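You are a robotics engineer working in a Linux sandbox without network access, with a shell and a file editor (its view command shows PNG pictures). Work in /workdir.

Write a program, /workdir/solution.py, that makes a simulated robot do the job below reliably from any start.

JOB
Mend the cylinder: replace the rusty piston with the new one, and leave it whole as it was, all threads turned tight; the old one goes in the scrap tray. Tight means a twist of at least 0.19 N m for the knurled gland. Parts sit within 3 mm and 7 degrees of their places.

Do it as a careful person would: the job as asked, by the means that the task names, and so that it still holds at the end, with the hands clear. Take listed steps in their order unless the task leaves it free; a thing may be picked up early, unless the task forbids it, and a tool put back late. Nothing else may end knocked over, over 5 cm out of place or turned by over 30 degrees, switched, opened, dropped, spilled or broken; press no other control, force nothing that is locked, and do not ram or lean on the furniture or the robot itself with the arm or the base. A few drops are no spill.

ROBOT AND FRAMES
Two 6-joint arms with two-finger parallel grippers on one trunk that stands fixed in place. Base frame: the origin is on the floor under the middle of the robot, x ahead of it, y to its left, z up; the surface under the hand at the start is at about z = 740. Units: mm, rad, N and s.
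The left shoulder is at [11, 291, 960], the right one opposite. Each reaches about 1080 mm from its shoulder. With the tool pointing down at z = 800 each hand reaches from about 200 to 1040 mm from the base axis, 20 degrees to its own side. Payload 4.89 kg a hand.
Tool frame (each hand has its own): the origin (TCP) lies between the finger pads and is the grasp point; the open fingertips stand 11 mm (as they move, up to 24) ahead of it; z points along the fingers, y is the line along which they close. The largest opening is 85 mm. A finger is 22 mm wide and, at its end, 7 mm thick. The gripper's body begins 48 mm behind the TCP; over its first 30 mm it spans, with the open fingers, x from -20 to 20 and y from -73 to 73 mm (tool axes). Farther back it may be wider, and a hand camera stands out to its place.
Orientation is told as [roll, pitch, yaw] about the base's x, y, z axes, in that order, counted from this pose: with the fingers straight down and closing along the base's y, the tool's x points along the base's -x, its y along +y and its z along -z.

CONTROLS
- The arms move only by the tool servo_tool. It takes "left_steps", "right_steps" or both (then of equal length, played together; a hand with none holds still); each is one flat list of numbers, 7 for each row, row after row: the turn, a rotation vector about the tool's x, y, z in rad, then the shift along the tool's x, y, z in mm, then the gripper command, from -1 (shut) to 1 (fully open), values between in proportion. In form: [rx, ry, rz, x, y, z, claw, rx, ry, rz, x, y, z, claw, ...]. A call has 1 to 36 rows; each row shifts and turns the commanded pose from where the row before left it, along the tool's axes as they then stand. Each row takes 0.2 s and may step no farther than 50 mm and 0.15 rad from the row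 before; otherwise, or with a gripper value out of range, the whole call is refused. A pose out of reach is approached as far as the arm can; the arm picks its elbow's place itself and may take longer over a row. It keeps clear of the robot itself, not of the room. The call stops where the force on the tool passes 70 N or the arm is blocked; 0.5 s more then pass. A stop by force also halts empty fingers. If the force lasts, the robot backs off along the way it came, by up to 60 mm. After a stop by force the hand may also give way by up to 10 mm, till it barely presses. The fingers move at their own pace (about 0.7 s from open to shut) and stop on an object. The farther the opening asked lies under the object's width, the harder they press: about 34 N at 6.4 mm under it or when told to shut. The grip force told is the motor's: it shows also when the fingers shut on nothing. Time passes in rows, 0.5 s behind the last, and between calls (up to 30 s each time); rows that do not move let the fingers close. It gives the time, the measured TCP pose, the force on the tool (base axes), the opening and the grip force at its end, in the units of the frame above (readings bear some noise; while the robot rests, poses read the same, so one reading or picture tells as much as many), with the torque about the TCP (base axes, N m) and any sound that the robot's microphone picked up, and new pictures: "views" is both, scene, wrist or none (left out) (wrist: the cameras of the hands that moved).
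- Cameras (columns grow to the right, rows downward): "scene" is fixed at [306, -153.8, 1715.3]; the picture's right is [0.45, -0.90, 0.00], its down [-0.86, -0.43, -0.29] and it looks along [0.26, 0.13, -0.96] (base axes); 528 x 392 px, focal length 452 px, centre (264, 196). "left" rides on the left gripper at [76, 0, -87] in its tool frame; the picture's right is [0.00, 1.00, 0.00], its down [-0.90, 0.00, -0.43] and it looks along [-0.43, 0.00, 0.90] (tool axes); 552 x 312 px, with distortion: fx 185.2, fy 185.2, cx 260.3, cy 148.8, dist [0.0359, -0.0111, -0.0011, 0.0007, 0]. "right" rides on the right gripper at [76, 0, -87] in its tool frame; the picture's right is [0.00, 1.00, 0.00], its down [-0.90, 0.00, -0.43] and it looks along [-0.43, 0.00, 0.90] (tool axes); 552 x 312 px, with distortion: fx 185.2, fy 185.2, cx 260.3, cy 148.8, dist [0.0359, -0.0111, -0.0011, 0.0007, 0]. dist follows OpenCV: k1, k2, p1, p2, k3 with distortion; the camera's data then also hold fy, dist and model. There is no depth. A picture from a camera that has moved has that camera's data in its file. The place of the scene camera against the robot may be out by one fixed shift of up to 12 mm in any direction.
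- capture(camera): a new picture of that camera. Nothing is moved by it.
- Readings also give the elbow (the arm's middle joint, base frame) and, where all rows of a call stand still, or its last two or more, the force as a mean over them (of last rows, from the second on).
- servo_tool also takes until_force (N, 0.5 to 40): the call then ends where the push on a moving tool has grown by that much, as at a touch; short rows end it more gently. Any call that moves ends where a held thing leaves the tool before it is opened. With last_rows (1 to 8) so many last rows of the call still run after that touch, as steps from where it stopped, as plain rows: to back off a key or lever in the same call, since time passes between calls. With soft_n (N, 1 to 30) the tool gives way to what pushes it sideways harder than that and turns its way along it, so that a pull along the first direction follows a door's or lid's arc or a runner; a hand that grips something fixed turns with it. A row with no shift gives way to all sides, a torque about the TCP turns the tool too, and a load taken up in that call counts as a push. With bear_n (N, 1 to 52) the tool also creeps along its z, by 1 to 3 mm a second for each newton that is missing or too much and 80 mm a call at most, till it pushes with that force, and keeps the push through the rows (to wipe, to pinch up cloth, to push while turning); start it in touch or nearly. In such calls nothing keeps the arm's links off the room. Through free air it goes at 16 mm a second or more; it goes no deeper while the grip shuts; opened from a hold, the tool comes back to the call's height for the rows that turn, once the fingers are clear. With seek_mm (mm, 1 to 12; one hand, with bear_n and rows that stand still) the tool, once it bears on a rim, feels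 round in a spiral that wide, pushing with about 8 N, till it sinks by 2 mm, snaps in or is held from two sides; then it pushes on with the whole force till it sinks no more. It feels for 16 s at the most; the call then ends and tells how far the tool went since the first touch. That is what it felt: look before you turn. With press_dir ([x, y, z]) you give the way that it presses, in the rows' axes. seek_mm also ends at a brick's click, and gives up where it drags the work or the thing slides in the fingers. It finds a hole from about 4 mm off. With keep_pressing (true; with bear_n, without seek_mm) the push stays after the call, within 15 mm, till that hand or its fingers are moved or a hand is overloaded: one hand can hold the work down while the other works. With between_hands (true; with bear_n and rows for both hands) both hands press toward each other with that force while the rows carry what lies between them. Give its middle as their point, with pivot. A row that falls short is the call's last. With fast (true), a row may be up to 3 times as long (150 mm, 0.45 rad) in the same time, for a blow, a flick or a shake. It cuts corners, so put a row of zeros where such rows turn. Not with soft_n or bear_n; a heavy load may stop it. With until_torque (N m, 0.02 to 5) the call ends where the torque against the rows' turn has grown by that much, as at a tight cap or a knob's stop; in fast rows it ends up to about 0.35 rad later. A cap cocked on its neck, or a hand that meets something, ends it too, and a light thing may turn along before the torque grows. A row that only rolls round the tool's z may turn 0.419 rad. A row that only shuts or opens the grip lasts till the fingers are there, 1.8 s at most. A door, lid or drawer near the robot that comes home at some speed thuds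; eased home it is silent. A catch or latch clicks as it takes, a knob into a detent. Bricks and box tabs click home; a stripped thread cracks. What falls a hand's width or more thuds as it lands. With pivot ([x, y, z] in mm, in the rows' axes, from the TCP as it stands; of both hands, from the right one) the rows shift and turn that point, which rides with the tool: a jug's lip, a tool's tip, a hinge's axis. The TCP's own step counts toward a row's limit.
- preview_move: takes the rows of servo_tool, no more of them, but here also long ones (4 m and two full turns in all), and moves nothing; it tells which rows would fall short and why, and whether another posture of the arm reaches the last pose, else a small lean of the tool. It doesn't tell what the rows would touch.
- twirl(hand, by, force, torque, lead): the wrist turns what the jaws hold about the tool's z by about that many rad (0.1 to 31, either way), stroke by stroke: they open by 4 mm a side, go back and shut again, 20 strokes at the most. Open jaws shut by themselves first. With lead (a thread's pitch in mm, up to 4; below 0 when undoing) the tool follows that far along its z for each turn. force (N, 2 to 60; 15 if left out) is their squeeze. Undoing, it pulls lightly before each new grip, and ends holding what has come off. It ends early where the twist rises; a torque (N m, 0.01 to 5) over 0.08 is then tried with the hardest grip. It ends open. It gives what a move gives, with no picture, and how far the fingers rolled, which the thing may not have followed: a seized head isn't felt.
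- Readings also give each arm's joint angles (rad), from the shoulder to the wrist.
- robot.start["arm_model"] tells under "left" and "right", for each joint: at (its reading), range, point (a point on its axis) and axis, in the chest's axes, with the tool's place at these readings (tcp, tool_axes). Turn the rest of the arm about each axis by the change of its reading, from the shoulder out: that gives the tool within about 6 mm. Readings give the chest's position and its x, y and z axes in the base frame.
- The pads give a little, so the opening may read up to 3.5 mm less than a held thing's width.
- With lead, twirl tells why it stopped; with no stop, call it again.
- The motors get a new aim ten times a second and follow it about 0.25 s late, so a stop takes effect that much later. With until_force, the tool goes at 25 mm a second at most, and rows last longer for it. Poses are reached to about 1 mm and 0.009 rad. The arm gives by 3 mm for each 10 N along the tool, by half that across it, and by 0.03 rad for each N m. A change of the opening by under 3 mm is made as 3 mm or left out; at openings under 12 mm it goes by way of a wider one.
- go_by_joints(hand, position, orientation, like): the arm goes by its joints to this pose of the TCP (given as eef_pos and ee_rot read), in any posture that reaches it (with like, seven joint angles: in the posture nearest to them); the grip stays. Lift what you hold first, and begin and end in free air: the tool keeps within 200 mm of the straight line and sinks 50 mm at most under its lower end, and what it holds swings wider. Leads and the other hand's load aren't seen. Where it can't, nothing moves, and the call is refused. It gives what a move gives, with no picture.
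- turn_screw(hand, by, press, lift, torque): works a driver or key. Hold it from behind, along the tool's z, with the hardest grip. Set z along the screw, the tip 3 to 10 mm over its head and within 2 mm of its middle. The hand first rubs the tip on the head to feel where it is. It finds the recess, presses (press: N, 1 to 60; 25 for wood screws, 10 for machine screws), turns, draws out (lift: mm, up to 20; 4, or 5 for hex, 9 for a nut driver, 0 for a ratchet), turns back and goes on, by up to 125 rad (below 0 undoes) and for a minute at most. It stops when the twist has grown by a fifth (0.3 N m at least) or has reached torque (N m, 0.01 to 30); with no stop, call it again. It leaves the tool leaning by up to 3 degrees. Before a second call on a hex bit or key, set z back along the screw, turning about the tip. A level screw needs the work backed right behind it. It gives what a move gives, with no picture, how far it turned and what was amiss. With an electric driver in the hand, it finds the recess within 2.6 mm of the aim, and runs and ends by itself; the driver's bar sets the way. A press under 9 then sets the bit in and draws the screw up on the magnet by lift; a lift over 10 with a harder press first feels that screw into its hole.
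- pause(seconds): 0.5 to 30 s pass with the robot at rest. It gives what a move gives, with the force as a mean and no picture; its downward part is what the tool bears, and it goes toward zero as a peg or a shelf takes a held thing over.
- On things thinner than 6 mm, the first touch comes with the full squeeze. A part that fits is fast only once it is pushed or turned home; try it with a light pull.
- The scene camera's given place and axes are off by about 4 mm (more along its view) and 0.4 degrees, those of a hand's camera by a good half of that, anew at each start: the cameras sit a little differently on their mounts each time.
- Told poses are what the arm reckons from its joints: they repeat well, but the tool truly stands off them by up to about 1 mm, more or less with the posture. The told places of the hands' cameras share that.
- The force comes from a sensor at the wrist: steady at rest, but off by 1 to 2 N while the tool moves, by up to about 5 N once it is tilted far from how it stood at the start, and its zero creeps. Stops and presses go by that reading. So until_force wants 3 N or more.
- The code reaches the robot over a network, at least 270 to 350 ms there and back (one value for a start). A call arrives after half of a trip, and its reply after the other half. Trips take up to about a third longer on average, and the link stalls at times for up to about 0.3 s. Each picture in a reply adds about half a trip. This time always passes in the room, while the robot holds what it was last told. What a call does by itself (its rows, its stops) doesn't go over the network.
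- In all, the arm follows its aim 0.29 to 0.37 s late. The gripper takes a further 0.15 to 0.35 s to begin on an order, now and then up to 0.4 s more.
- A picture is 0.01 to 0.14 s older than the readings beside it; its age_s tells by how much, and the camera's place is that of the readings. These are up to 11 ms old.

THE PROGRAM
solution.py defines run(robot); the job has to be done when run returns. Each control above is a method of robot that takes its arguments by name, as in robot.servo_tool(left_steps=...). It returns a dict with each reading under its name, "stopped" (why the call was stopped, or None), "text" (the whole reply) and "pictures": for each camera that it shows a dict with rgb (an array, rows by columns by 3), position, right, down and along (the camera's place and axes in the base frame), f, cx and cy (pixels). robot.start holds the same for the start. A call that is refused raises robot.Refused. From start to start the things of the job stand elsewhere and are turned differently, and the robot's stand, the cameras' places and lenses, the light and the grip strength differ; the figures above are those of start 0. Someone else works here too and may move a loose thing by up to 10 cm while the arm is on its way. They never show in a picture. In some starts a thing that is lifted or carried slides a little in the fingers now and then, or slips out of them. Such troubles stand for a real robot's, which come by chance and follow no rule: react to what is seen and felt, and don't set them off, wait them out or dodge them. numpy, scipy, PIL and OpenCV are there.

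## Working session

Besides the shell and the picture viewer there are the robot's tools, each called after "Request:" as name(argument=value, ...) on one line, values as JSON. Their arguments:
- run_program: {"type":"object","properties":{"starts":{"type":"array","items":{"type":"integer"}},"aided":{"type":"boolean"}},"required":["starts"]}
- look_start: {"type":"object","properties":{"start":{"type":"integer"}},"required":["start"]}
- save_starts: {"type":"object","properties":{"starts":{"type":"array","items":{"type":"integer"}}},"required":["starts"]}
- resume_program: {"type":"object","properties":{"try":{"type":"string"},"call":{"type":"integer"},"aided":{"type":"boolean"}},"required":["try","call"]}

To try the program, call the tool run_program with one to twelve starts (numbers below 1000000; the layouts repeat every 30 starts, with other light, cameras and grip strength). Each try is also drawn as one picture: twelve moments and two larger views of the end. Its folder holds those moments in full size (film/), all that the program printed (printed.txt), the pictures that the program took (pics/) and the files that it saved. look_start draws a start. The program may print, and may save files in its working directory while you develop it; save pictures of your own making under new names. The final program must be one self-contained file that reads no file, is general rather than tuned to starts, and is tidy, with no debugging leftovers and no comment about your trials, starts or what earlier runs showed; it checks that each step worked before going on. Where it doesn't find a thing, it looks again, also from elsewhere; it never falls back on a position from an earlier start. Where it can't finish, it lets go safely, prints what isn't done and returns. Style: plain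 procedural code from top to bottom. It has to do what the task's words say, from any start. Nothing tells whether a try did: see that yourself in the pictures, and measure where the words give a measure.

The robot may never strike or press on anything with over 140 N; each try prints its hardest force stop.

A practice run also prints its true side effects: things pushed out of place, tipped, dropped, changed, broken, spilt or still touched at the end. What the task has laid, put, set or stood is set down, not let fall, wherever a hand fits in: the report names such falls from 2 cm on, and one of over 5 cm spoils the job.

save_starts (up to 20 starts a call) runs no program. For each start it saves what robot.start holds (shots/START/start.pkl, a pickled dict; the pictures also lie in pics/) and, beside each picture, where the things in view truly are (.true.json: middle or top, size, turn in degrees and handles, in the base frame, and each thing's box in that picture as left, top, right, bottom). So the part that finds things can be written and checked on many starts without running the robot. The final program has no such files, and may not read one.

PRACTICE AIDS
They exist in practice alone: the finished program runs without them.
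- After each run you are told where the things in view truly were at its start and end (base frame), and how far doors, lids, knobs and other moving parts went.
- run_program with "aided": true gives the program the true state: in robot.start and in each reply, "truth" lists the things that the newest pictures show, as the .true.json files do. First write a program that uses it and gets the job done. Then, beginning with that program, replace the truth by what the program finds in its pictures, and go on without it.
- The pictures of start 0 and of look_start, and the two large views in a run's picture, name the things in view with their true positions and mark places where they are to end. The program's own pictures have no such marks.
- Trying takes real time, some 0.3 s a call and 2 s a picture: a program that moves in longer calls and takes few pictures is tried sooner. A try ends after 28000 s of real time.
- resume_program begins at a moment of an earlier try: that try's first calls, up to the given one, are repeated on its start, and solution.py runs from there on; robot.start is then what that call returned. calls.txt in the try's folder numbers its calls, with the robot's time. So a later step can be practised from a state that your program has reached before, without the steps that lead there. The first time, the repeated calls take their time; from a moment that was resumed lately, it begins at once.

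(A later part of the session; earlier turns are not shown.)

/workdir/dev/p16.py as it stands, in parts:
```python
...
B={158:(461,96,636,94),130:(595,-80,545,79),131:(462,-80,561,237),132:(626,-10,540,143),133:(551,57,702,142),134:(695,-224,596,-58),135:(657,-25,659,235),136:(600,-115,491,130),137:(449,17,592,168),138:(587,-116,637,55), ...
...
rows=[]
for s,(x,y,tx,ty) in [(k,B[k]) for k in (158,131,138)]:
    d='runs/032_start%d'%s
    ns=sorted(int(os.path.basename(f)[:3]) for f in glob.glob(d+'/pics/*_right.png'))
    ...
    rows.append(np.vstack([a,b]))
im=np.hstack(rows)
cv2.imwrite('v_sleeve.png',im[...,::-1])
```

Request:
run_program(starts=[152,153,154,155,156,157,159,160,161,162,163,173])

```text
start 152: the program ran to its end; ended at 708 s after 275 calls; force stops 0; side effects: none; picture: runs/042_start152/film.png
truly, at the start (base frame, mm): cylinder barrel middle [503.0, -33.0, 784.0], turned -104.0 degrees; new piston middle [770.0, -114.0, 803.0], turned -85.0 degrees; thread guard middle [503.0, -33.0, 881.0], turned -104.0 degrees; knurled gland middle [503.0, -33.0, 832.0], turned -104.0 degrees; rusty piston middle [503.0, -33.0, 825.0], turned -104.0 degrees; scrap tray top [691.0, 148.0, 744.0], turned 98.0 degrees; scrap tray middle [691.0, 148.0, 755.0], turned -82.0 degrees
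truly, at the end (base frame, mm): cylinder barrel middle [502.0, -35.0, 784.0], turned -105.0 degrees; new piston middle [502.0, -35.0, 825.0], turned -85.0 degrees; thread guard middle [502.0, -35.0, 881.0], turned -105.0 degrees; knurled gland middle [502.0, -35.0, 832.0], turned 53.0 degrees; rusty piston middle [691.0, 147.0, 807.0], turned -22.0 degrees; scrap tray top [691.0, 148.0, 744.0], turned 98.0 degrees; brown box inner wall middle [425.0, 598.0, 741.0], turned to 0.0 degrees (shut 90.0, open 0.0); brown box wall top middle [425.0, 625.0, 741.0], turned to -0.0 degrees (shut 90.0, open 0.0); brown box front wall middle [425.0, 653.0, 741.0], turned to -0.0 degrees (shut 90.0, open 0.0); brown box right front ear middle [531.0, 651.0, 741.0], turned to -0.0 degrees (shut 90.0, open 0.0); brown box left front ear middle [319.0, 651.0, 741.0], turned to -0.0 degrees (shut 90.0, open 0.0); collar middle [614.0, 665.0, 748.0], turned -90.0 degrees
truly, parts that move: brown box inner wall turns from 90 (shut) to 0 (open) degrees: 0 at the start, 0 to 0 on the way, 0 at the end; brown box wall top turns from 90 (shut) to 0 (open) degrees: -0 at the start, -0 to -0 on the way, -0 at the end; brown box front wall turns from 90 (shut) to 0 (open) degrees: -0 at the start, -0 to -0 on the way, -0 at the end; brown box right front ear turns from 90 (shut) to 0 (open) degrees: -0 at the start, -0 to -0 on the way, -0 at the end; brown box left front ear turns from 90 (shut) to 0 (open) degrees: -0 at the start, -0 to -0 on the way, -0 at the end
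The gland is tightened with 0.36 N m.
The cylinder is mended and the rusty piston is in the scrap tray.

start 153: the program ran to its end; ended at 653 s after 273 calls; force stops 0; side effects: none; picture: runs/042_start153/film.png
truly, at the start (base frame, mm): cylinder barrel middle [625.0, -78.0, 784.0], turned -68.0 degrees; new piston middle [504.0, -118.0, 803.0], turned -92.0 degrees; thread guard middle [625.0, -78.0, 881.0], turned -68.0 degrees; knurled gland middle [625.0, -78.0, 832.0], turned -68.0 degrees; rusty piston middle [625.0, -78.0, 825.0], turned -68.0 degrees; scrap tray top [588.0, 114.0, 744.0], turned 71.0 degrees; thin lobed hub middle [711.0, -494.0, 756.0], turned -55.0 degrees; thick lobed hub middle [581.0, -495.0, 756.0], turned -90.0 degrees; scrap tray middle [588.0, 114.0, 755.0], turned -109.0 degrees; flex disc middle [745.0, -625.0, 746.0], turned -90.0 degrees; leaflet middle [877.0, -104.0, 873.0], turned -89.0 degrees
truly, at the end (base frame, mm): cylinder barrel middle [624.0, -81.0, 784.0], turned -82.0 degrees; new piston middle [624.0, -81.0, 825.0], turned -106.0 degrees; thread guard middle [624.0, -82.0, 881.0], turned -26.0 degrees; knurled gland middle [624.0, -81.0, 832.0], turned 70.0 degrees; rusty piston middle [589.0, 114.0, 807.0], turned -29.0 degrees; scrap tray top [588.0, 114.0, 744.0], turned 71.0 degrees; brown box inner wall middle [425.0, 598.0, 741.0], turned to 0.0 degrees (shut 90.0, open 0.0); brown box wall top middle [425.0, 625.0, 741.0], turned to -0.0 degrees (shut 90.0, open 0.0); brown box front wall middle [425.0, 653.0, 741.0], turned to -0.0 degrees (shut 90.0, open 0.0); brown box right front ear middle [530.0, 651.0, 741.0], turned to -0.0 degrees (shut 90.0, open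 0.0); scrap tray middle [588.0, 114.0, 755.0], turned -109.0 degrees; collar middle [614.0, 665.0, 748.0], turned -90.0 degrees
truly, parts that move: brown box inner wall turns from 90 (shut) to 0 (open) degrees: 0 at the start, 0 to 0 on the way, 0 at the end; brown box wall top turns from 90 (shut) to 0 (open) degrees: -0 at the start, -0 to -0 on the way, -0 at the end; brown box front wall turns from 90 (shut) to 0 (open) degrees: -0 at the start, -0 to -0 on the way, -0 at the end; brown box right front ear turns from 90 (shut) to 0 (open) degrees: -0 at the start, -0 to -0 on the way, -0 at the end; brown box left front ear turns from 90 (shut) to 0 (open) degrees: -0 at the start, -0 to -0 on the way, -0 at the end
The gland is tightened with 0.35 N m.
The cylinder is mended and the rusty piston is in the scrap tray.

start 154: the program ran to its end; ended at 745 s after 303 calls; force stops 0; side effects: none; picture: runs/042_start154/film.png
truly, at the start (base frame, mm): cylinder barrel middle [570.0, -69.0, 784.0], turned -169.0 degrees; new piston middle [468.0, -164.0, 803.0], turned -84.0 degrees; thread guard middle [570.0, -69.0, 881.0], turned -169.0 degrees; knurled gland middle [570.0, -69.0, 832.0], turned -169.0 degrees; rusty piston middle [570.0, -69.0, 825.0], turned -169.0 degrees; scrap tray top [584.0, 211.0, 744.0], turned 66.0 degrees; scrap tray middle [584.0, 211.0, 755.0], turned -114.0 degrees; leaflet middle [827.0, -1.0, 873.0], turned -97.0 degrees; thick lobed hub middle [531.0, -445.0, 756.0], turned -90.0 degrees
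truly, at the end (base frame, mm): cylinder barrel middle [571.0, -75.0, 784.0], turned -170.0 degrees; new piston middle [571.0, -75.0, 825.0], turned -85.0 degrees; thread guard middle [571.0, -75.0, 881.0], turned -113.0 degrees; knurled gland middle [571.0, -75.0, 832.0], turned -18.0 degrees; rusty piston middle [586.0, 211.0, 807.0], turned -92.0 degrees; scrap tray top [585.0, 212.0, 744.0], turned 65.0 degrees; brown box inner wall middle [375.0, 648.0, 741.0], turned to 0.0 degrees (shut 90.0, open 0.0); brown box wall top middle [375.0, 675.0, 741.0], turned to -0.0 degrees (shut 90.0, open 0.0); brown box right front ear middle [481.0, 701.0, 741.0], turned to -0.0 degrees (shut 90.0, open 0.0); brown box front wall middle [375.0, 703.0, 741.0], turned to -0.0 degrees (shut 90.0, open 0.0); collar middle [564.0, 715.0, 748.0], turned -90.0 degrees
truly, parts that move: brown box inner wall turns from 90 (shut) to 0 (open) degrees: 0 at the start, 0 to 0 on the way, 0 at the end; brown box wall top turns from 90 (shut) to 0 (open) degrees: -0 at the start, -0 to -0 on the way, -0 at the end; brown box right front ear turns from 90 (shut) to 0 (open) degrees: -0 at the start, -0 to -0 on the way, -0 at the end; brown box front wall turns from 90 (shut) to 0 (open) degrees: -0 at the start, -0 to -0 on the way, -0 at the end
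The gland slipped out of the fingers.
The gland is tightened with 0.34 N m.
The cylinder is mended and the rusty piston is in the scrap tray.

start 155: the program ran to its end; ended at 669 s after 270 calls; force stops 0; side effects: none; picture: runs/042_start155/film.png
truly, at the start (base frame, mm): cylinder barrel middle [553.0, -176.0, 784.0], turned -126.0 degrees; new piston middle [572.0, -30.0, 803.0], turned 130.0 degrees; thread guard middle [553.0, -176.0, 881.0], turned -126.0 degrees; knurled gland middle [553.0, -176.0, 832.0], turned -126.0 degrees; rusty piston middle [553.0, -176.0, 825.0], turned -126.0 degrees; scrap tray top [644.0, 81.0, 744.0], turned 100.0 degrees; thick lobed hub middle [581.0, -445.0, 756.0], turned -90.0 degrees; thin lobed hub middle [711.0, -444.0, 756.0], turned -55.0 degrees; scrap tray middle [644.0, 81.0, 755.0], turned -80.0 degrees
truly, at the end (base frame, mm): cylinder barrel middle [552.0, -177.0, 784.0], turned -124.0 degrees; new piston middle [552.0, -177.0, 825.0], turned 129.0 degrees; thread guard middle [552.0, -177.0, 881.0], turned -126.0 degrees; knurled gland middle [552.0, -177.0, 832.0], turned 9.0 degrees; rusty piston middle [644.0, 80.0, 807.0], turned -69.0 degrees; scrap tray top [644.0, 81.0, 744.0], turned 100.0 degrees; brown box inner wall middle [425.0, 648.0, 741.0], turned to 0.0 degrees (shut 90.0, open 0.0); brown box wall top middle [425.0, 675.0, 741.0], turned to -0.0 degrees (shut 90.0, open 0.0); brown box front wall middle [425.0, 703.0, 741.0], turned to -0.0 degrees (shut 90.0, open 0.0); brown box right front ear middle [530.0, 701.0, 741.0], turned to -0.0 degrees (shut 90.0, open 0.0); scrap tray middle [644.0, 81.0, 755.0], turned -80.0 degrees; brown box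 left front ear middle [319.0, 701.0, 741.0], turned to -0.0 degrees (shut 90.0, open 0.0)
truly, parts that move: brown box inner wall turns from 90 (shut) to 0 (open) degrees: 0 at the start, 0 to 0 on the way, 0 at the end; brown box wall top turns from 90 (shut) to 0 (open) degrees: -0 at the start, -0 to -0 on the way, -0 at the end; brown box front wall turns from 90 (shut) to 0 (open) degrees: -0 at the start, -0 to -0 on the way, -0 at the end; brown box right front ear turns from 90 (shut) to 0 (open) degrees: -0 at the start, -0 to -0 on the way, -0 at the end; brown box left front ear turns from 90 (shut) to 0 (open) degrees: -0 at the start, -0 to -0 on the way, -0 at the end
The gland is tightened with 0.34 N m.
The cylinder is mended and the rusty piston is in the scrap tray.

start 156: the program ran to its end; ended at 699 s after 269 calls; force stops 0; side effects: none; picture: runs/042_start156/film.png
truly, at the start (base frame, mm): cylinder barrel middle [609.0, -180.0, 784.0], turned -55.0 degrees; new piston middle [501.0, -71.0, 803.0], turned 144.0 degrees; thread guard middle [609.0, -180.0, 881.0], turned -55.0 degrees; knurled gland middle [609.0, -180.0, 832.0], turned -55.0 degrees; rusty piston middle [609.0, -180.0, 825.0], turned -55.0 degrees; scrap tray top [665.0, 176.0, 744.0], turned 66.0 degrees; thick lobed hub middle [581.0, -445.0, 756.0], turned -90.0 degrees; thin lobed hub middle [710.0, -445.0, 756.0], turned -55.0 degrees; scrap tray middle [665.0, 176.0, 755.0], turned -114.0 degrees; flex disc middle [745.0, -575.0, 746.0], turned -90.0 degrees; flange screw middle [688.0, -707.0, 763.0], turned -90.0 degrees; spacer bush middle [555.0, -715.0, 748.0], turned -90.0 degrees; spacer bush middle [610.0, -715.0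, 748.0], turned -90.0 degrees; leaflet middle [908.0, 64.0, 873.0], turned -94.0 degrees; flange screw middle [736.0, -707.0, 763.0], turned -90.0 degrees
truly, at the end (base frame, mm): cylinder barrel middle [609.0, -181.0, 784.0], turned -55.0 degrees; new piston middle [609.0, -181.0, 825.0], turned 143.0 degrees; thread guard middle [609.0, -181.0, 881.0], turned -54.0 degrees; knurled gland middle [609.0, -181.0, 832.0], turned 81.0 degrees; rusty piston middle [668.0, 175.0, 807.0], turned -9.0 degrees; scrap tray top [665.0, 176.0, 744.0], turned 66.0 degrees; brown box inner wall middle [425.0, 648.0, 741.0], turned to 0.0 degrees (shut 90.0, open 0.0); brown box wall top middle [425.0, 675.0, 741.0], turned to -0.0 degrees (shut 90.0, open 0.0); brown box front wall middle [425.0, 703.0, 741.0], turned to -0.0 degrees (shut 90.0, open 0.0); brown box right front ear middle [531.0, 701.0, 741.0], turned to -0.0 degrees (shut 90.0, open 0.0); collar middle [614.0, 715.0, 748.0], turned -90.0 degrees
truly, parts that move: brown box inner wall turns from 90 (shut) to 0 (open) degrees: 0 at the start, 0 to 0 on the way, 0 at the end; brown box wall top turns from 90 (shut) to 0 (open) degrees: -0 at the start, -0 to -0 on the way, -0 at the end; brown box front wall turns from 90 (shut) to 0 (open) degrees: -0 at the start, -0 to -0 on the way, -0 at the end; brown box right front ear turns from 90 (shut) to 0 (open) degrees: -0 at the start, -0 to -0 on the way, -0 at the end; brown box left front ear turns from 90 (shut) to 0 (open) degrees: -0 at the start, -0 to -0 on the way, -0 at the end
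The gland is tightened with 0.35 N m.
The cylinder is mended and the rusty piston is in the scrap tray.

start 157: the program ran to its end; ended at 672 s after 271 calls; force stops 0; side effects: none; picture: runs/042_start157/film.png
truly, at the start (base frame, mm): cylinder barrel middle [614.0, -163.0, 784.0], turned -61.0 degrees; new piston middle [523.0, -145.0, 803.0], turned 115.0 degrees; thread guard middle [614.0, -163.0, 881.0], turned -61.0 degrees; knurled gland middle [614.0, -163.0, 832.0], turned -61.0 degrees; rusty piston middle [614.0, -163.0, 825.0], turned -61.0 degrees; scrap tray top [477.0, 65.0, 744.0], turned 71.0 degrees; thick lobed hub middle [531.0, -445.0, 756.0], turned -90.0 degrees; thin lobed hub middle [661.0, -444.0, 756.0], turned -55.0 degrees; flex disc middle [695.0, -575.0, 746.0], turned -90.0 degrees; flange screw middle [638.0, -707.0, 763.0], turned -90.0 degrees; spacer bush middle [505.0, -715.0, 748.0], turned -90.0 degrees; scrap tray middle [477.0, 65.0, 755.0], turned -109.0 degrees; spacer bush middle [560.0, -715.0, 748.0], turned -90.0 degrees; flange screw middle [686.0, -707.0, 763.0], turned -90.0 degrees; leaflet middle [850.0, 3.0, 873.0], turned -84.0 degrees; flange screw middle [638.0, -755.0, 763.0], turned -90.0 degrees
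truly, at the end (base frame, mm): cylinder barrel middle [613.0, -164.0, 784.0], turned -63.0 degrees; new piston middle [612.0, -164.0, 825.0], turned 113.0 degrees; thread guard middle [612.0, -165.0, 881.0], turned -65.0 degrees; knurled gland middle [613.0, -164.0, 832.0], turned 86.0 degrees; rusty piston middle [477.0, 65.0, 807.0], turned 31.0 degrees; scrap tray top [477.0, 65.0, 744.0], turned 71.0 degrees; scrap tray middle [477.0, 65.0, 755.0], turned -109.0 degrees; brown box inner wall middle [375.0, 648.0, 741.0], turned to 0.0 degrees (shut 90.0, open 0.0); brown box wall top middle [375.0, 675.0, 741.0], turned to -0.0 degrees (shut 90.0, open 0.0); brown box right front ear middle [480.0, 701.0, 741.0], turned to -0.0 degrees (shut 90.0, open 0.0); brown box front wall middle [375.0, 703.0, 741.0], turned to -0.0 degrees (shut 90.0, open 0.0); collar middle [564.0, 715.0, 748.0], turned -90.0 degrees
truly, parts that move: brown box inner wall turns from 90 (shut) to 0 (open) degrees: 0 at the start, 0 to 0 on the way, 0 at the end; brown box wall top turns from 90 (shut) to 0 (open) degrees: -0 at the start, -0 to -0 on the way, -0 at the end; brown box right front ear turns from 90 (shut) to 0 (open) degrees: -0 at the start, -0 to -0 on the way, -0 at the end; brown box front wall turns from 90 (shut) to 0 (open) degrees: -0 at the start, -0 to -0 on the way, -0 at the end
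The gland is tightened with 0.41 N m.
The cylinder is mended and the rusty piston is in the scrap tray.

start 159: the program ran to its end; ended at 732 s after 283 calls; force stops 0; side effects: none; picture: runs/042_start159/film.png
truly, at the start (base frame, mm): cylinder barrel middle [418.0, -210.0, 784.0], turned -129.0 degrees; new piston middle [584.0, -210.0, 803.0], turned 134.0 degrees; thread guard middle [418.0, -210.0, 881.0], turned -129.0 degrees; knurled gland middle [418.0, -210.0, 832.0], turned -129.0 degrees; rusty piston middle [418.0, -210.0, 825.0], turned -129.0 degrees; scrap tray top [511.0, -29.0, 744.0], turned 110.0 degrees; scrap tray middle [511.0, -29.0, 755.0], turned -70.0 degrees; thick lobed hub middle [531.0, -495.0, 756.0], turned -90.0 degrees; leaflet middle [790.0, 34.0, 873.0], turned -97.0 degrees
truly, at the end (base frame, mm): cylinder barrel middle [416.0, -211.0, 784.0], turned -129.0 degrees; new piston middle [417.0, -211.0, 825.0], turned 133.0 degrees; thread guard middle [417.0, -211.0, 881.0], turned -129.0 degrees; knurled gland middle [416.0, -211.0, 832.0], turned 10.0 degrees; rusty piston middle [511.0, -28.0, 807.0], turned -84.0 degrees; scrap tray top [511.0, -29.0, 744.0], turned 110.0 degrees; scrap tray middle [511.0, -29.0, 755.0], turned -70.0 degrees; brown box inner wall middle [375.0, 598.0, 741.0], turned to 0.0 degrees (shut 90.0, open 0.0); brown box wall top middle [375.0, 625.0, 741.0], turned to -0.0 degrees (shut 90.0, open 0.0); brown box right front ear middle [480.0, 651.0, 741.0], turned to -0.0 degrees (shut 90.0, open 0.0); brown box front wall middle [375.0, 653.0, 741.0], turned to -0.0 degrees (shut 90.0, open 0.0); collar middle [564.0, 665.0, 748.0], turned -90.0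 degrees; leaflet middle [790.0, 34.0, 873.0], turned -97.0 degrees; coupling spider middle [564.0, 745.0, 748.0], turned -90.0 degrees; brown box right side middle [480.0, 763.0, 741.0], turned to 0.0 degrees (shut 90.0, open 0.0)
truly, parts that move: brown box inner wall turns from 90 (shut) to 0 (open) degrees: 0 at the start, 0 to 0 on the way, 0 at the end; brown box wall top turns from 90 (shut) to 0 (open) degrees: -0 at the start, -0 to -0 on the way, -0 at the end; brown box right front ear turns from 90 (shut) to 0 (open) degrees: -0 at the start, -0 to -0 on the way, -0 at the end; brown box front wall turns from 90 (shut) to 0 (open) degrees: -0 at the start, -0 to -0 on the way, -0 at the end; brown box right side turns from 90 (shut) to 0 (open) degrees: 0 at the start, 0 to 0 on the way, 0 at the end; brown box left front ear turns from 90 (shut) to 0 (open) degrees: -0 at the start, -0 to -0 on the way, -0 at the end
The gland is tightened with 0.35 N m.
The cylinder is mended and the rusty piston is in the scrap tray.

start 160: the program ran to its end; ended at 844 s after 338 calls; force stops 0; side effects: none; picture: runs/042_start160/film.png
truly, at the start (base frame, mm): cylinder barrel middle [596.0, -78.0, 784.0], turned -118.0 degrees; new piston middle [602.0, -189.0, 803.0], turned 148.0 degrees; thread guard middle [596.0, -78.0, 881.0], turned -118.0 degrees; knurled gland middle [596.0, -78.0, 832.0], turned -118.0 degrees; rusty piston middle [596.0, -78.0, 825.0], turned -118.0 degrees; scrap tray top [545.0, 79.0, 744.0], turned 105.0 degrees; thick lobed hub middle [531.0, -545.0, 756.0], turned -90.0 degrees; thin lobed hub middle [660.0, -545.0, 756.0], turned -55.0 degrees; scrap tray middle [545.0, 79.0, 755.0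], turned -75.0 degrees; leaflet middle [853.0, -157.0, 873.0], turned -82.0 degrees
truly, at the end (base frame, mm): cylinder barrel middle [595.0, -79.0, 784.0], turned -117.0 degrees; new piston middle [595.0, -80.0, 825.0], turned -146.0 degrees; thread guard middle [595.0, -80.0, 881.0], turned -118.0 degrees; knurled gland middle [595.0, -79.0, 832.0], turned 22.0 degrees; rusty piston middle [546.0, 78.0, 807.0], turned -28.0 degrees; scrap tray top [545.0, 79.0, 744.0], turned 105.0 degrees; brown box inner wall middle [375.0, 548.0, 741.0], turned to 0.0 degrees (shut 90.0, open 0.0); brown box right front ear middle [481.0, 601.0, 741.0], turned to -0.0 degrees (shut 90.0, open 0.0); brown box wall top middle [375.0, 575.0, 741.0], turned to -0.0 degrees (shut 90.0, open 0.0); brown box front wall middle [375.0, 603.0, 741.0], turned to -0.0 degrees (shut 90.0, open 0.0); collar middle [564.0, 615.0, 748.0], turned -90.0 degrees; scrap tray middle [545.0, 79.0, 755.0], turned -75.0 degrees; brown box right side middle [481.0, 713.0, 741.0], turned to 0.0 degrees (shut 90.0, open 0.0); coupling spider middle [564.0, 695.0, 748.0], turned -90.0 degrees; brown box middle [375.0, 713.0, 741.0], turned 0.0 degrees
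truly, parts that move: brown box inner wall turns from 90 (shut) to 0 (open) degrees: 0 at the start, 0 to 0 on the way, 0 at the end; brown box right front ear turns from 90 (shut) to 0 (open) degrees: -0 at the start, -0 to -0 on the way, -0 at the end; brown box wall top turns from 90 (shut) to 0 (open) degrees: -0 at the start, -0 to -0 on the way, -0 at the end; brown box front wall turns from 90 (shut) to 0 (open) degrees: -0 at the start, -0 to -0 on the way, -0 at the end; brown box right side turns from 90 (shut) to 0 (open) degrees: 0 at the start, 0 to 0 on the way, 0 at the end; brown box left front ear turns from 90 (shut) to 0 (open) degrees: -0 at the start, -0 to -0 on the way, -0 at the end
The new piston slipped out of the fingers.
The gland is tightened with 0.41 N m.
The cylinder is mended and the rusty piston is in the scrap tray.

start 161: the program ran to its end; ended at 681 s after 272 calls; force stops 0; side effects: none; picture: runs/042_start161/film.png
truly, at the start (base frame, mm): cylinder barrel middle [463.0, -80.0, 784.0], turned -58.0 degrees; new piston middle [558.0, 28.0, 803.0], turned -104.0 degrees; thread guard middle [463.0, -80.0, 881.0], turned -58.0 degrees; knurled gland middle [463.0, -80.0, 832.0], turned -58.0 degrees; rusty piston middle [463.0, -80.0, 825.0], turned -58.0 degrees; scrap tray top [562.0, 238.0, 744.0], turned 89.0 degrees; scrap tray middle [562.0, 238.0, 755.0], turned -91.0 degrees; leaflet middle [824.0, 26.0, 873.0], turned -98.0 degrees; thick lobed hub middle [531.0, -395.0, 756.0], turned -90.0 degrees; thin lobed hub middle [660.0, -395.0, 756.0], turned -55.0 degrees
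truly, at the end (base frame, mm): cylinder barrel middle [459.0, -81.0, 784.0], turned -57.0 degrees; new piston middle [459.0, -81.0, 825.0], turned -104.0 degrees; thread guard middle [460.0, -81.0, 881.0], turned -114.0 degrees; knurled gland middle [459.0, -81.0, 832.0], turned 100.0 degrees; rusty piston middle [563.0, 239.0, 807.0], turned -1.0 degrees; scrap tray top [562.0, 238.0, 744.0], turned 89.0 degrees; brown box inner wall middle [375.0, 698.0, 741.0], turned to 0.0 degrees (shut 90.0, open 0.0); brown box wall top middle [375.0, 725.0, 741.0], turned to -0.0 degrees (shut 90.0, open 0.0); brown box right front ear middle [481.0, 751.0, 741.0], turned to -0.0 degrees (shut 90.0, open 0.0)
truly, parts that move: brown box inner wall turns from 90 (shut) to 0 (open) degrees: 0 at the start, 0 to 0 on the way, 0 at the end; brown box wall top turns from 90 (shut) to 0 (open) degrees: -0 at the start, -0 to -0 on the way, -0 at the end; brown box right front ear turns from 90 (shut) to 0 (open) degrees: -0 at the start, -0 to -0 on the way, -0 at the end
The gland is tightened with 0.35 N m.
The cylinder is mended and the rusty piston is in the scrap tray.

start 162: the program ran to its end; ended at 666 s after 274 calls; force stops 0; side effects: none; picture: runs/042_start162/film.png
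truly, at the start (base frame, mm): cylinder barrel middle [630.0, -9.0, 784.0], turned -123.0 degrees; new piston middle [485.0, -163.0, 803.0], turned -156.0 degrees; thread guard middle [630.0, -9.0, 881.0], turned -123.0 degrees; knurled gland middle [630.0, -9.0, 832.0], turned -123.0 degrees; rusty piston middle [630.0, -9.0, 825.0], turned -123.0 degrees; scrap tray top [539.0, 143.0, 744.0], turned 96.0 degrees; scrap tray middle [539.0, 143.0, 755.0], turned -84.0 degrees; leaflet middle [844.0, 62.0, 873.0], turned -91.0 degrees; thick lobed hub middle [531.0, -445.0, 756.0], turned -90.0 degrees
truly, at the end (base frame, mm): cylinder barrel middle [629.0, -11.0, 784.0], turned -127.0 degrees; new piston middle [629.0, -12.0, 825.0], turned -160.0 degrees; thread guard middle [629.0, -12.0, 881.0], turned -107.0 degrees; knurled gland middle [629.0, -11.0, 832.0], turned -3.0 degrees; rusty piston middle [540.0, 141.0, 807.0], turned -30.0 degrees; scrap tray top [539.0, 143.0, 744.0], turned 96.0 degrees; brown box inner wall middle [375.0, 648.0, 741.0], turned to 0.0 degrees (shut 90.0, open 0.0); brown box wall top middle [375.0, 675.0, 741.0], turned to -0.0 degrees (shut 90.0, open 0.0); brown box right front ear middle [481.0, 701.0, 741.0], turned to -0.0 degrees (shut 90.0, open 0.0); brown box front wall middle [375.0, 703.0, 741.0], turned to -0.0 degrees (shut 90.0, open 0.0); scrap tray middle [539.0, 143.0, 755.0], turned -84.0 degrees; collar middle [564.0, 715.0, 748.0], turned -90.0 degrees
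truly, parts that move: brown box inner wall turns from 90 (shut) to 0 (open) degrees: 0 at the start, 0 to 0 on the way, 0 at the end; brown box wall top turns from 90 (shut) to 0 (open) degrees: -0 at the start, -0 to -0 on the way, -0 at the end; brown box right front ear turns from 90 (shut) to 0 (open) degrees: -0 at the start, -0 to -0 on the way, -0 at the end; brown box front wall turns from 90 (shut) to 0 (open) degrees: -0 at the start, -0 to -0 on the way, -0 at the end
The gland is tightened with 0.38 N m.
The cylinder is mended and the rusty piston is in the scrap tray.

start 163: the program ran to its end; ended at 668 s after 270 calls; force stops 0; side effects: none; picture: runs/042_start163/film.png
truly, at the start (base frame, mm): cylinder barrel middle [553.0, 57.0, 784.0], turned -120.0 degrees; new piston middle [636.0, -166.0, 803.0], turned -62.0 degrees; thread guard middle [553.0, 57.0, 881.0], turned -120.0 degrees; knurled gland middle [553.0, 57.0, 832.0], turned -120.0 degrees; rusty piston middle [553.0, 57.0, 825.0], turned -120.0 degrees; scrap tray top [701.0, 143.0, 744.0], turned 175.0 degrees; scrap tray middle [701.0, 143.0, 755.0], turned -5.0 degrees; thick lobed hub middle [631.0, -395.0, 756.0], turned -90.0 degrees; thin lobed hub middle [760.0, -395.0, 756.0], turned -55.0 degrees
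truly, at the end (base frame, mm): cylinder barrel middle [552.0, 56.0, 784.0], turned -111.0 degrees; new piston middle [552.0, 56.0, 825.0], turned -58.0 degrees; thread guard middle [552.0, 56.0, 881.0], turned -106.0 degrees; knurled gland middle [552.0, 56.0, 832.0], turned 30.0 degrees; rusty piston middle [701.0, 143.0, 807.0], turned -38.0 degrees; scrap tray top [701.0, 143.0, 744.0], turned 175.0 degrees; brown box inner wall middle [475.0, 698.0, 741.0], turned to 0.0 degrees (shut 90.0, open 0.0); brown box wall top middle [475.0, 725.0, 741.0], turned to -0.0 degrees (shut 90.0, open 0.0); brown box front wall middle [475.0, 753.0, 741.0], turned to -0.0 degrees (shut 90.0, open 0.0)
truly, parts that move: brown box inner wall turns from 90 (shut) to 0 (open) degrees: 0 at the start, 0 to 0 on the way, 0 at the end; brown box wall top turns from 90 (shut) to 0 (open) degrees: -0 at the start, -0 to -0 on the way, -0 at the end; brown box front wall turns from 90 (shut) to 0 (open) degrees: -0 at the start, -0 to -0 on the way, -0 at the end
The gland is tightened with 0.35 N m.
The cylinder is mended and the rusty piston is in the scrap tray.

start 173: the program ran to its end; ended at 747 s after 303 calls; force stops 0; side effects: none; picture: runs/042_start173/film.png
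truly, at the start (base frame, mm): cylinder barrel middle [616.0, -137.0, 784.0], turned -81.0 degrees; new piston middle [361.0, -178.0, 803.0], turned 135.0 degrees; thread guard middle [616.0, -137.0, 881.0], turned -81.0 degrees; knurled gland middle [616.0, -137.0, 832.0], turned -81.0 degrees; rusty piston middle [616.0, -137.0, 825.0], turned -81.0 degrees; scrap tray top [494.0, 63.0, 744.0], turned 87.0 degrees; scrap tray middle [494.0, 63.0, 755.0], turned -93.0 degrees; thick lobed hub middle [531.0, -545.0, 756.0], turned -90.0 degrees; leaflet middle [819.0, -240.0, 873.0], turned -78.0 degrees; thin lobed hub middle [661.0, -544.0, 756.0], turned -55.0 degrees
truly, at the end (base frame, mm): cylinder barrel middle [617.0, -152.0, 784.0], turned -83.0 degrees; new piston middle [617.0, -152.0, 825.0], turned 136.0 degrees; thread guard middle [617.0, -153.0, 881.0], turned -67.0 degrees; knurled gland middle [617.0, -152.0, 832.0], turned 50.0 degrees; rusty piston middle [495.0, 62.0, 807.0], turned -29.0 degrees; scrap tray top [494.0, 63.0, 744.0], turned 87.0 degrees; brown box inner wall middle [375.0, 548.0, 741.0], turned to 0.0 degrees (shut 90.0, open 0.0); brown box right front ear middle [480.0, 601.0, 741.0], turned to -0.0 degrees (shut 90.0, open 0.0); brown box wall top middle [375.0, 575.0, 741.0], turned to -0.0 degrees (shut 90.0, open 0.0); brown box front wall middle [375.0, 603.0, 741.0], turned to -0.0 degrees (shut 90.0, open 0.0); scrap tray middle [494.0, 63.0, 755.0], turned -93.0 degrees; collar middle [564.0, 615.0, 748.0], turned -90.0 degrees; brown box right side middle [480.0, 713.0, 741.0], turned to 0.0 degrees (shut 90.0, open 0.0); coupling spider middle [564.0, 695.0, 748.0], turned -90.0 degrees; brown box middle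 [375.0, 713.0, 741.0], turned 0.0 degrees
truly, parts that move: brown box inner wall turns from 90 (shut) to 0 (open) degrees: 0 at the start, 0 to 0 on the way, 0 at the end; brown box right front ear turns from 90 (shut) to 0 (open) degrees: -0 at the start, -0 to -0 on the way, -0 at the end; brown box wall top turns from 90 (shut) to 0 (open) degrees: -0 at the start, -0 to -0 on the way, -0 at the end; brown box front wall turns from 90 (shut) to 0 (open) degrees: -0 at the start, -0 to -0 on the way, -0 at the end; brown box right side turns from 90 (shut) to 0 (open) degrees: 0 at the start, 0 to 0 on the way, 0 at the end; brown box left front ear turns from 90 (shut) to 0 (open) degrees: -0 at the start, -0 to -0 on the way, -0 at the end
The new piston slipped out of the fingers.
The gland is tightened with 0.40 N m.
The rusty piston slipped out of the fingers.
The cylinder is mended and the rusty piston is in the scrap tray.
```

```bash
cd /workdir
python - <<'E'
s=open('dev/p16.py').read()
import re
s=re.sub(r'B=\{.*\}\n','B={152:(502,-35,691,147),153:(624,-81,589,114),154:(571,-75,586,211),155:(552,-177,644,80),156:(609,-181,668,175),157:(613,-164,477,65),159:(416,-211,511,-28),160:(595,-79,546,78),161:(459,-81,563,239),162:(629,-11,540,141),163:(552,56,701,143),173:(617,-150,495,62)}\n',s)
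s=s.replace('[(k,B[k]) for k in (158,131,138)]','B.items()').replace('runs/032_','runs/042_').replace('im=np.hstack(rows)','im=np.vstack([np.hstack(rows[:6]),np.hstack(rows[6:])])')
open('dev/p16.py','w').write(s)
E
python dev/p16.py; cmp solution.py dev/sol_final3.py && echo same; cat runs/042_*/printed.txt | sort | uniq -c; grep -n "open(\|truth\|import " solution.py
```

```text
same
     12 The cylinder is mended and the rusty piston is in the scrap tray.
      2 The gland is tightened with 0.34 N m.
      5 The gland is tightened with 0.35 N m.
      1 The gland is tightened with 0.36 N m.
      1 The gland is tightened with 0.38 N m.
      1 The gland is tightened with 0.40 N m.
      2 The gland is tightened with 0.41 N m.
      1 The gland slipped out of the fingers.
      2 The new piston slipped out of the fingers.
      1 The rusty piston slipped out of the fingers.
9:from collections import namedtuple
10:from itertools import product
12:import cv2
13:import numpy as np
14:from scipy.ndimage import map_coordinates
15:from scipy.spatial.distance import cdist
16:from scipy.spatial.transform import Rotation as Rot
```

View /workdir/v_sleeve.png

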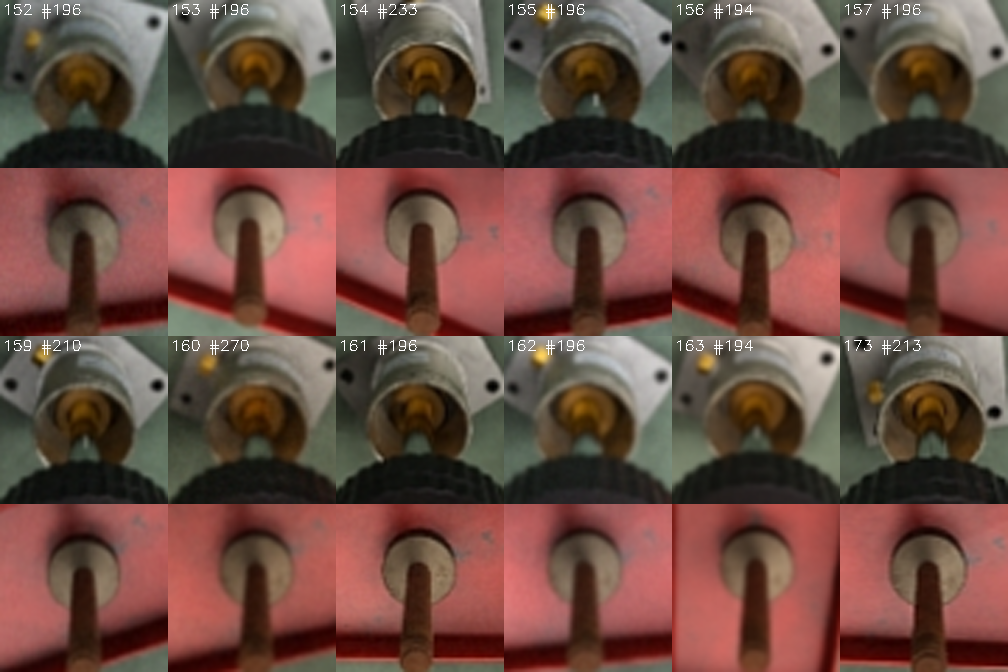

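View /workdir/runs/042_start173/film.png

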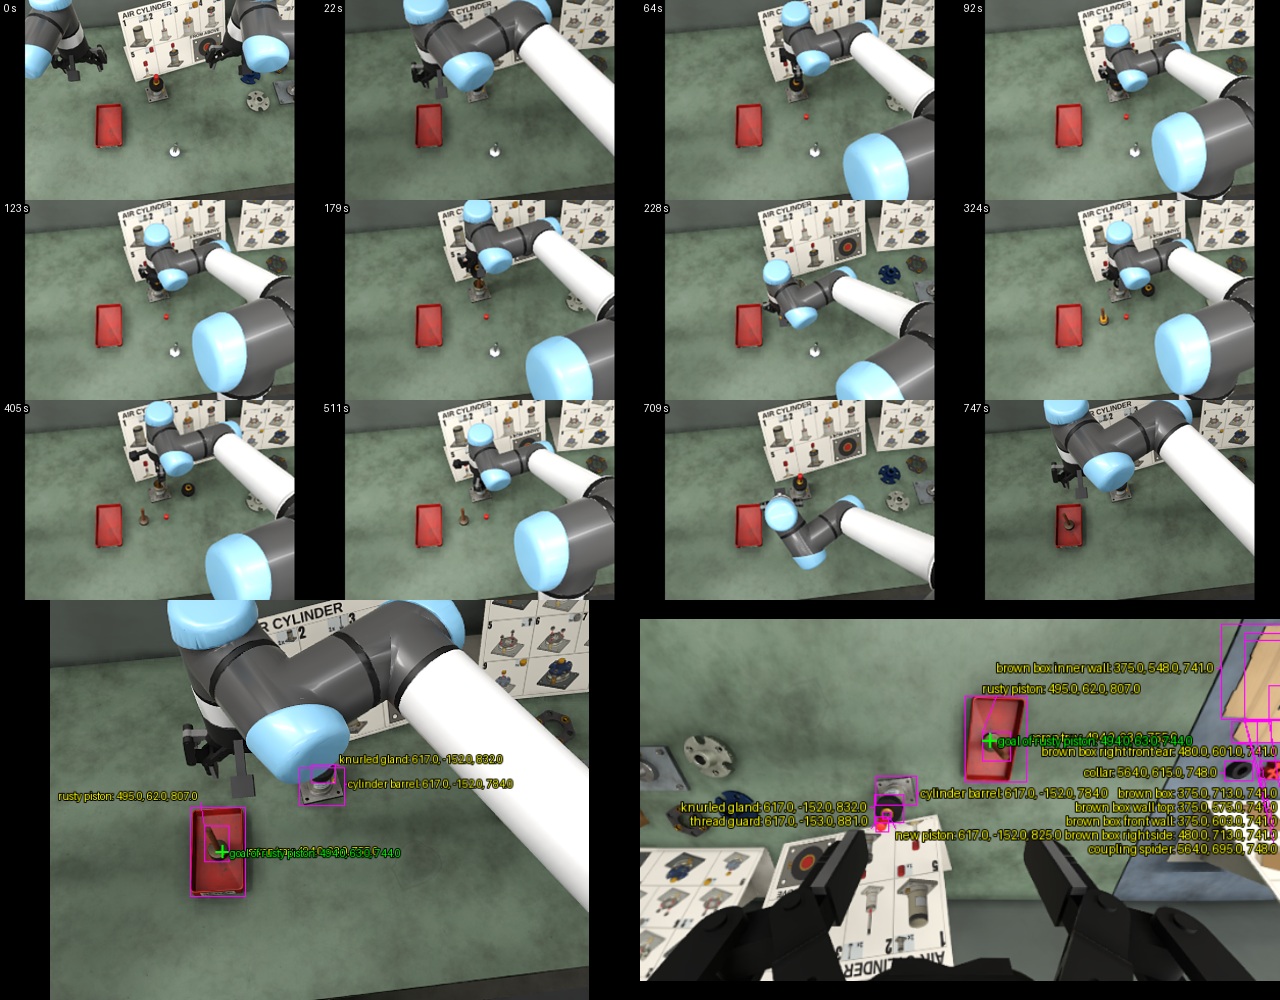

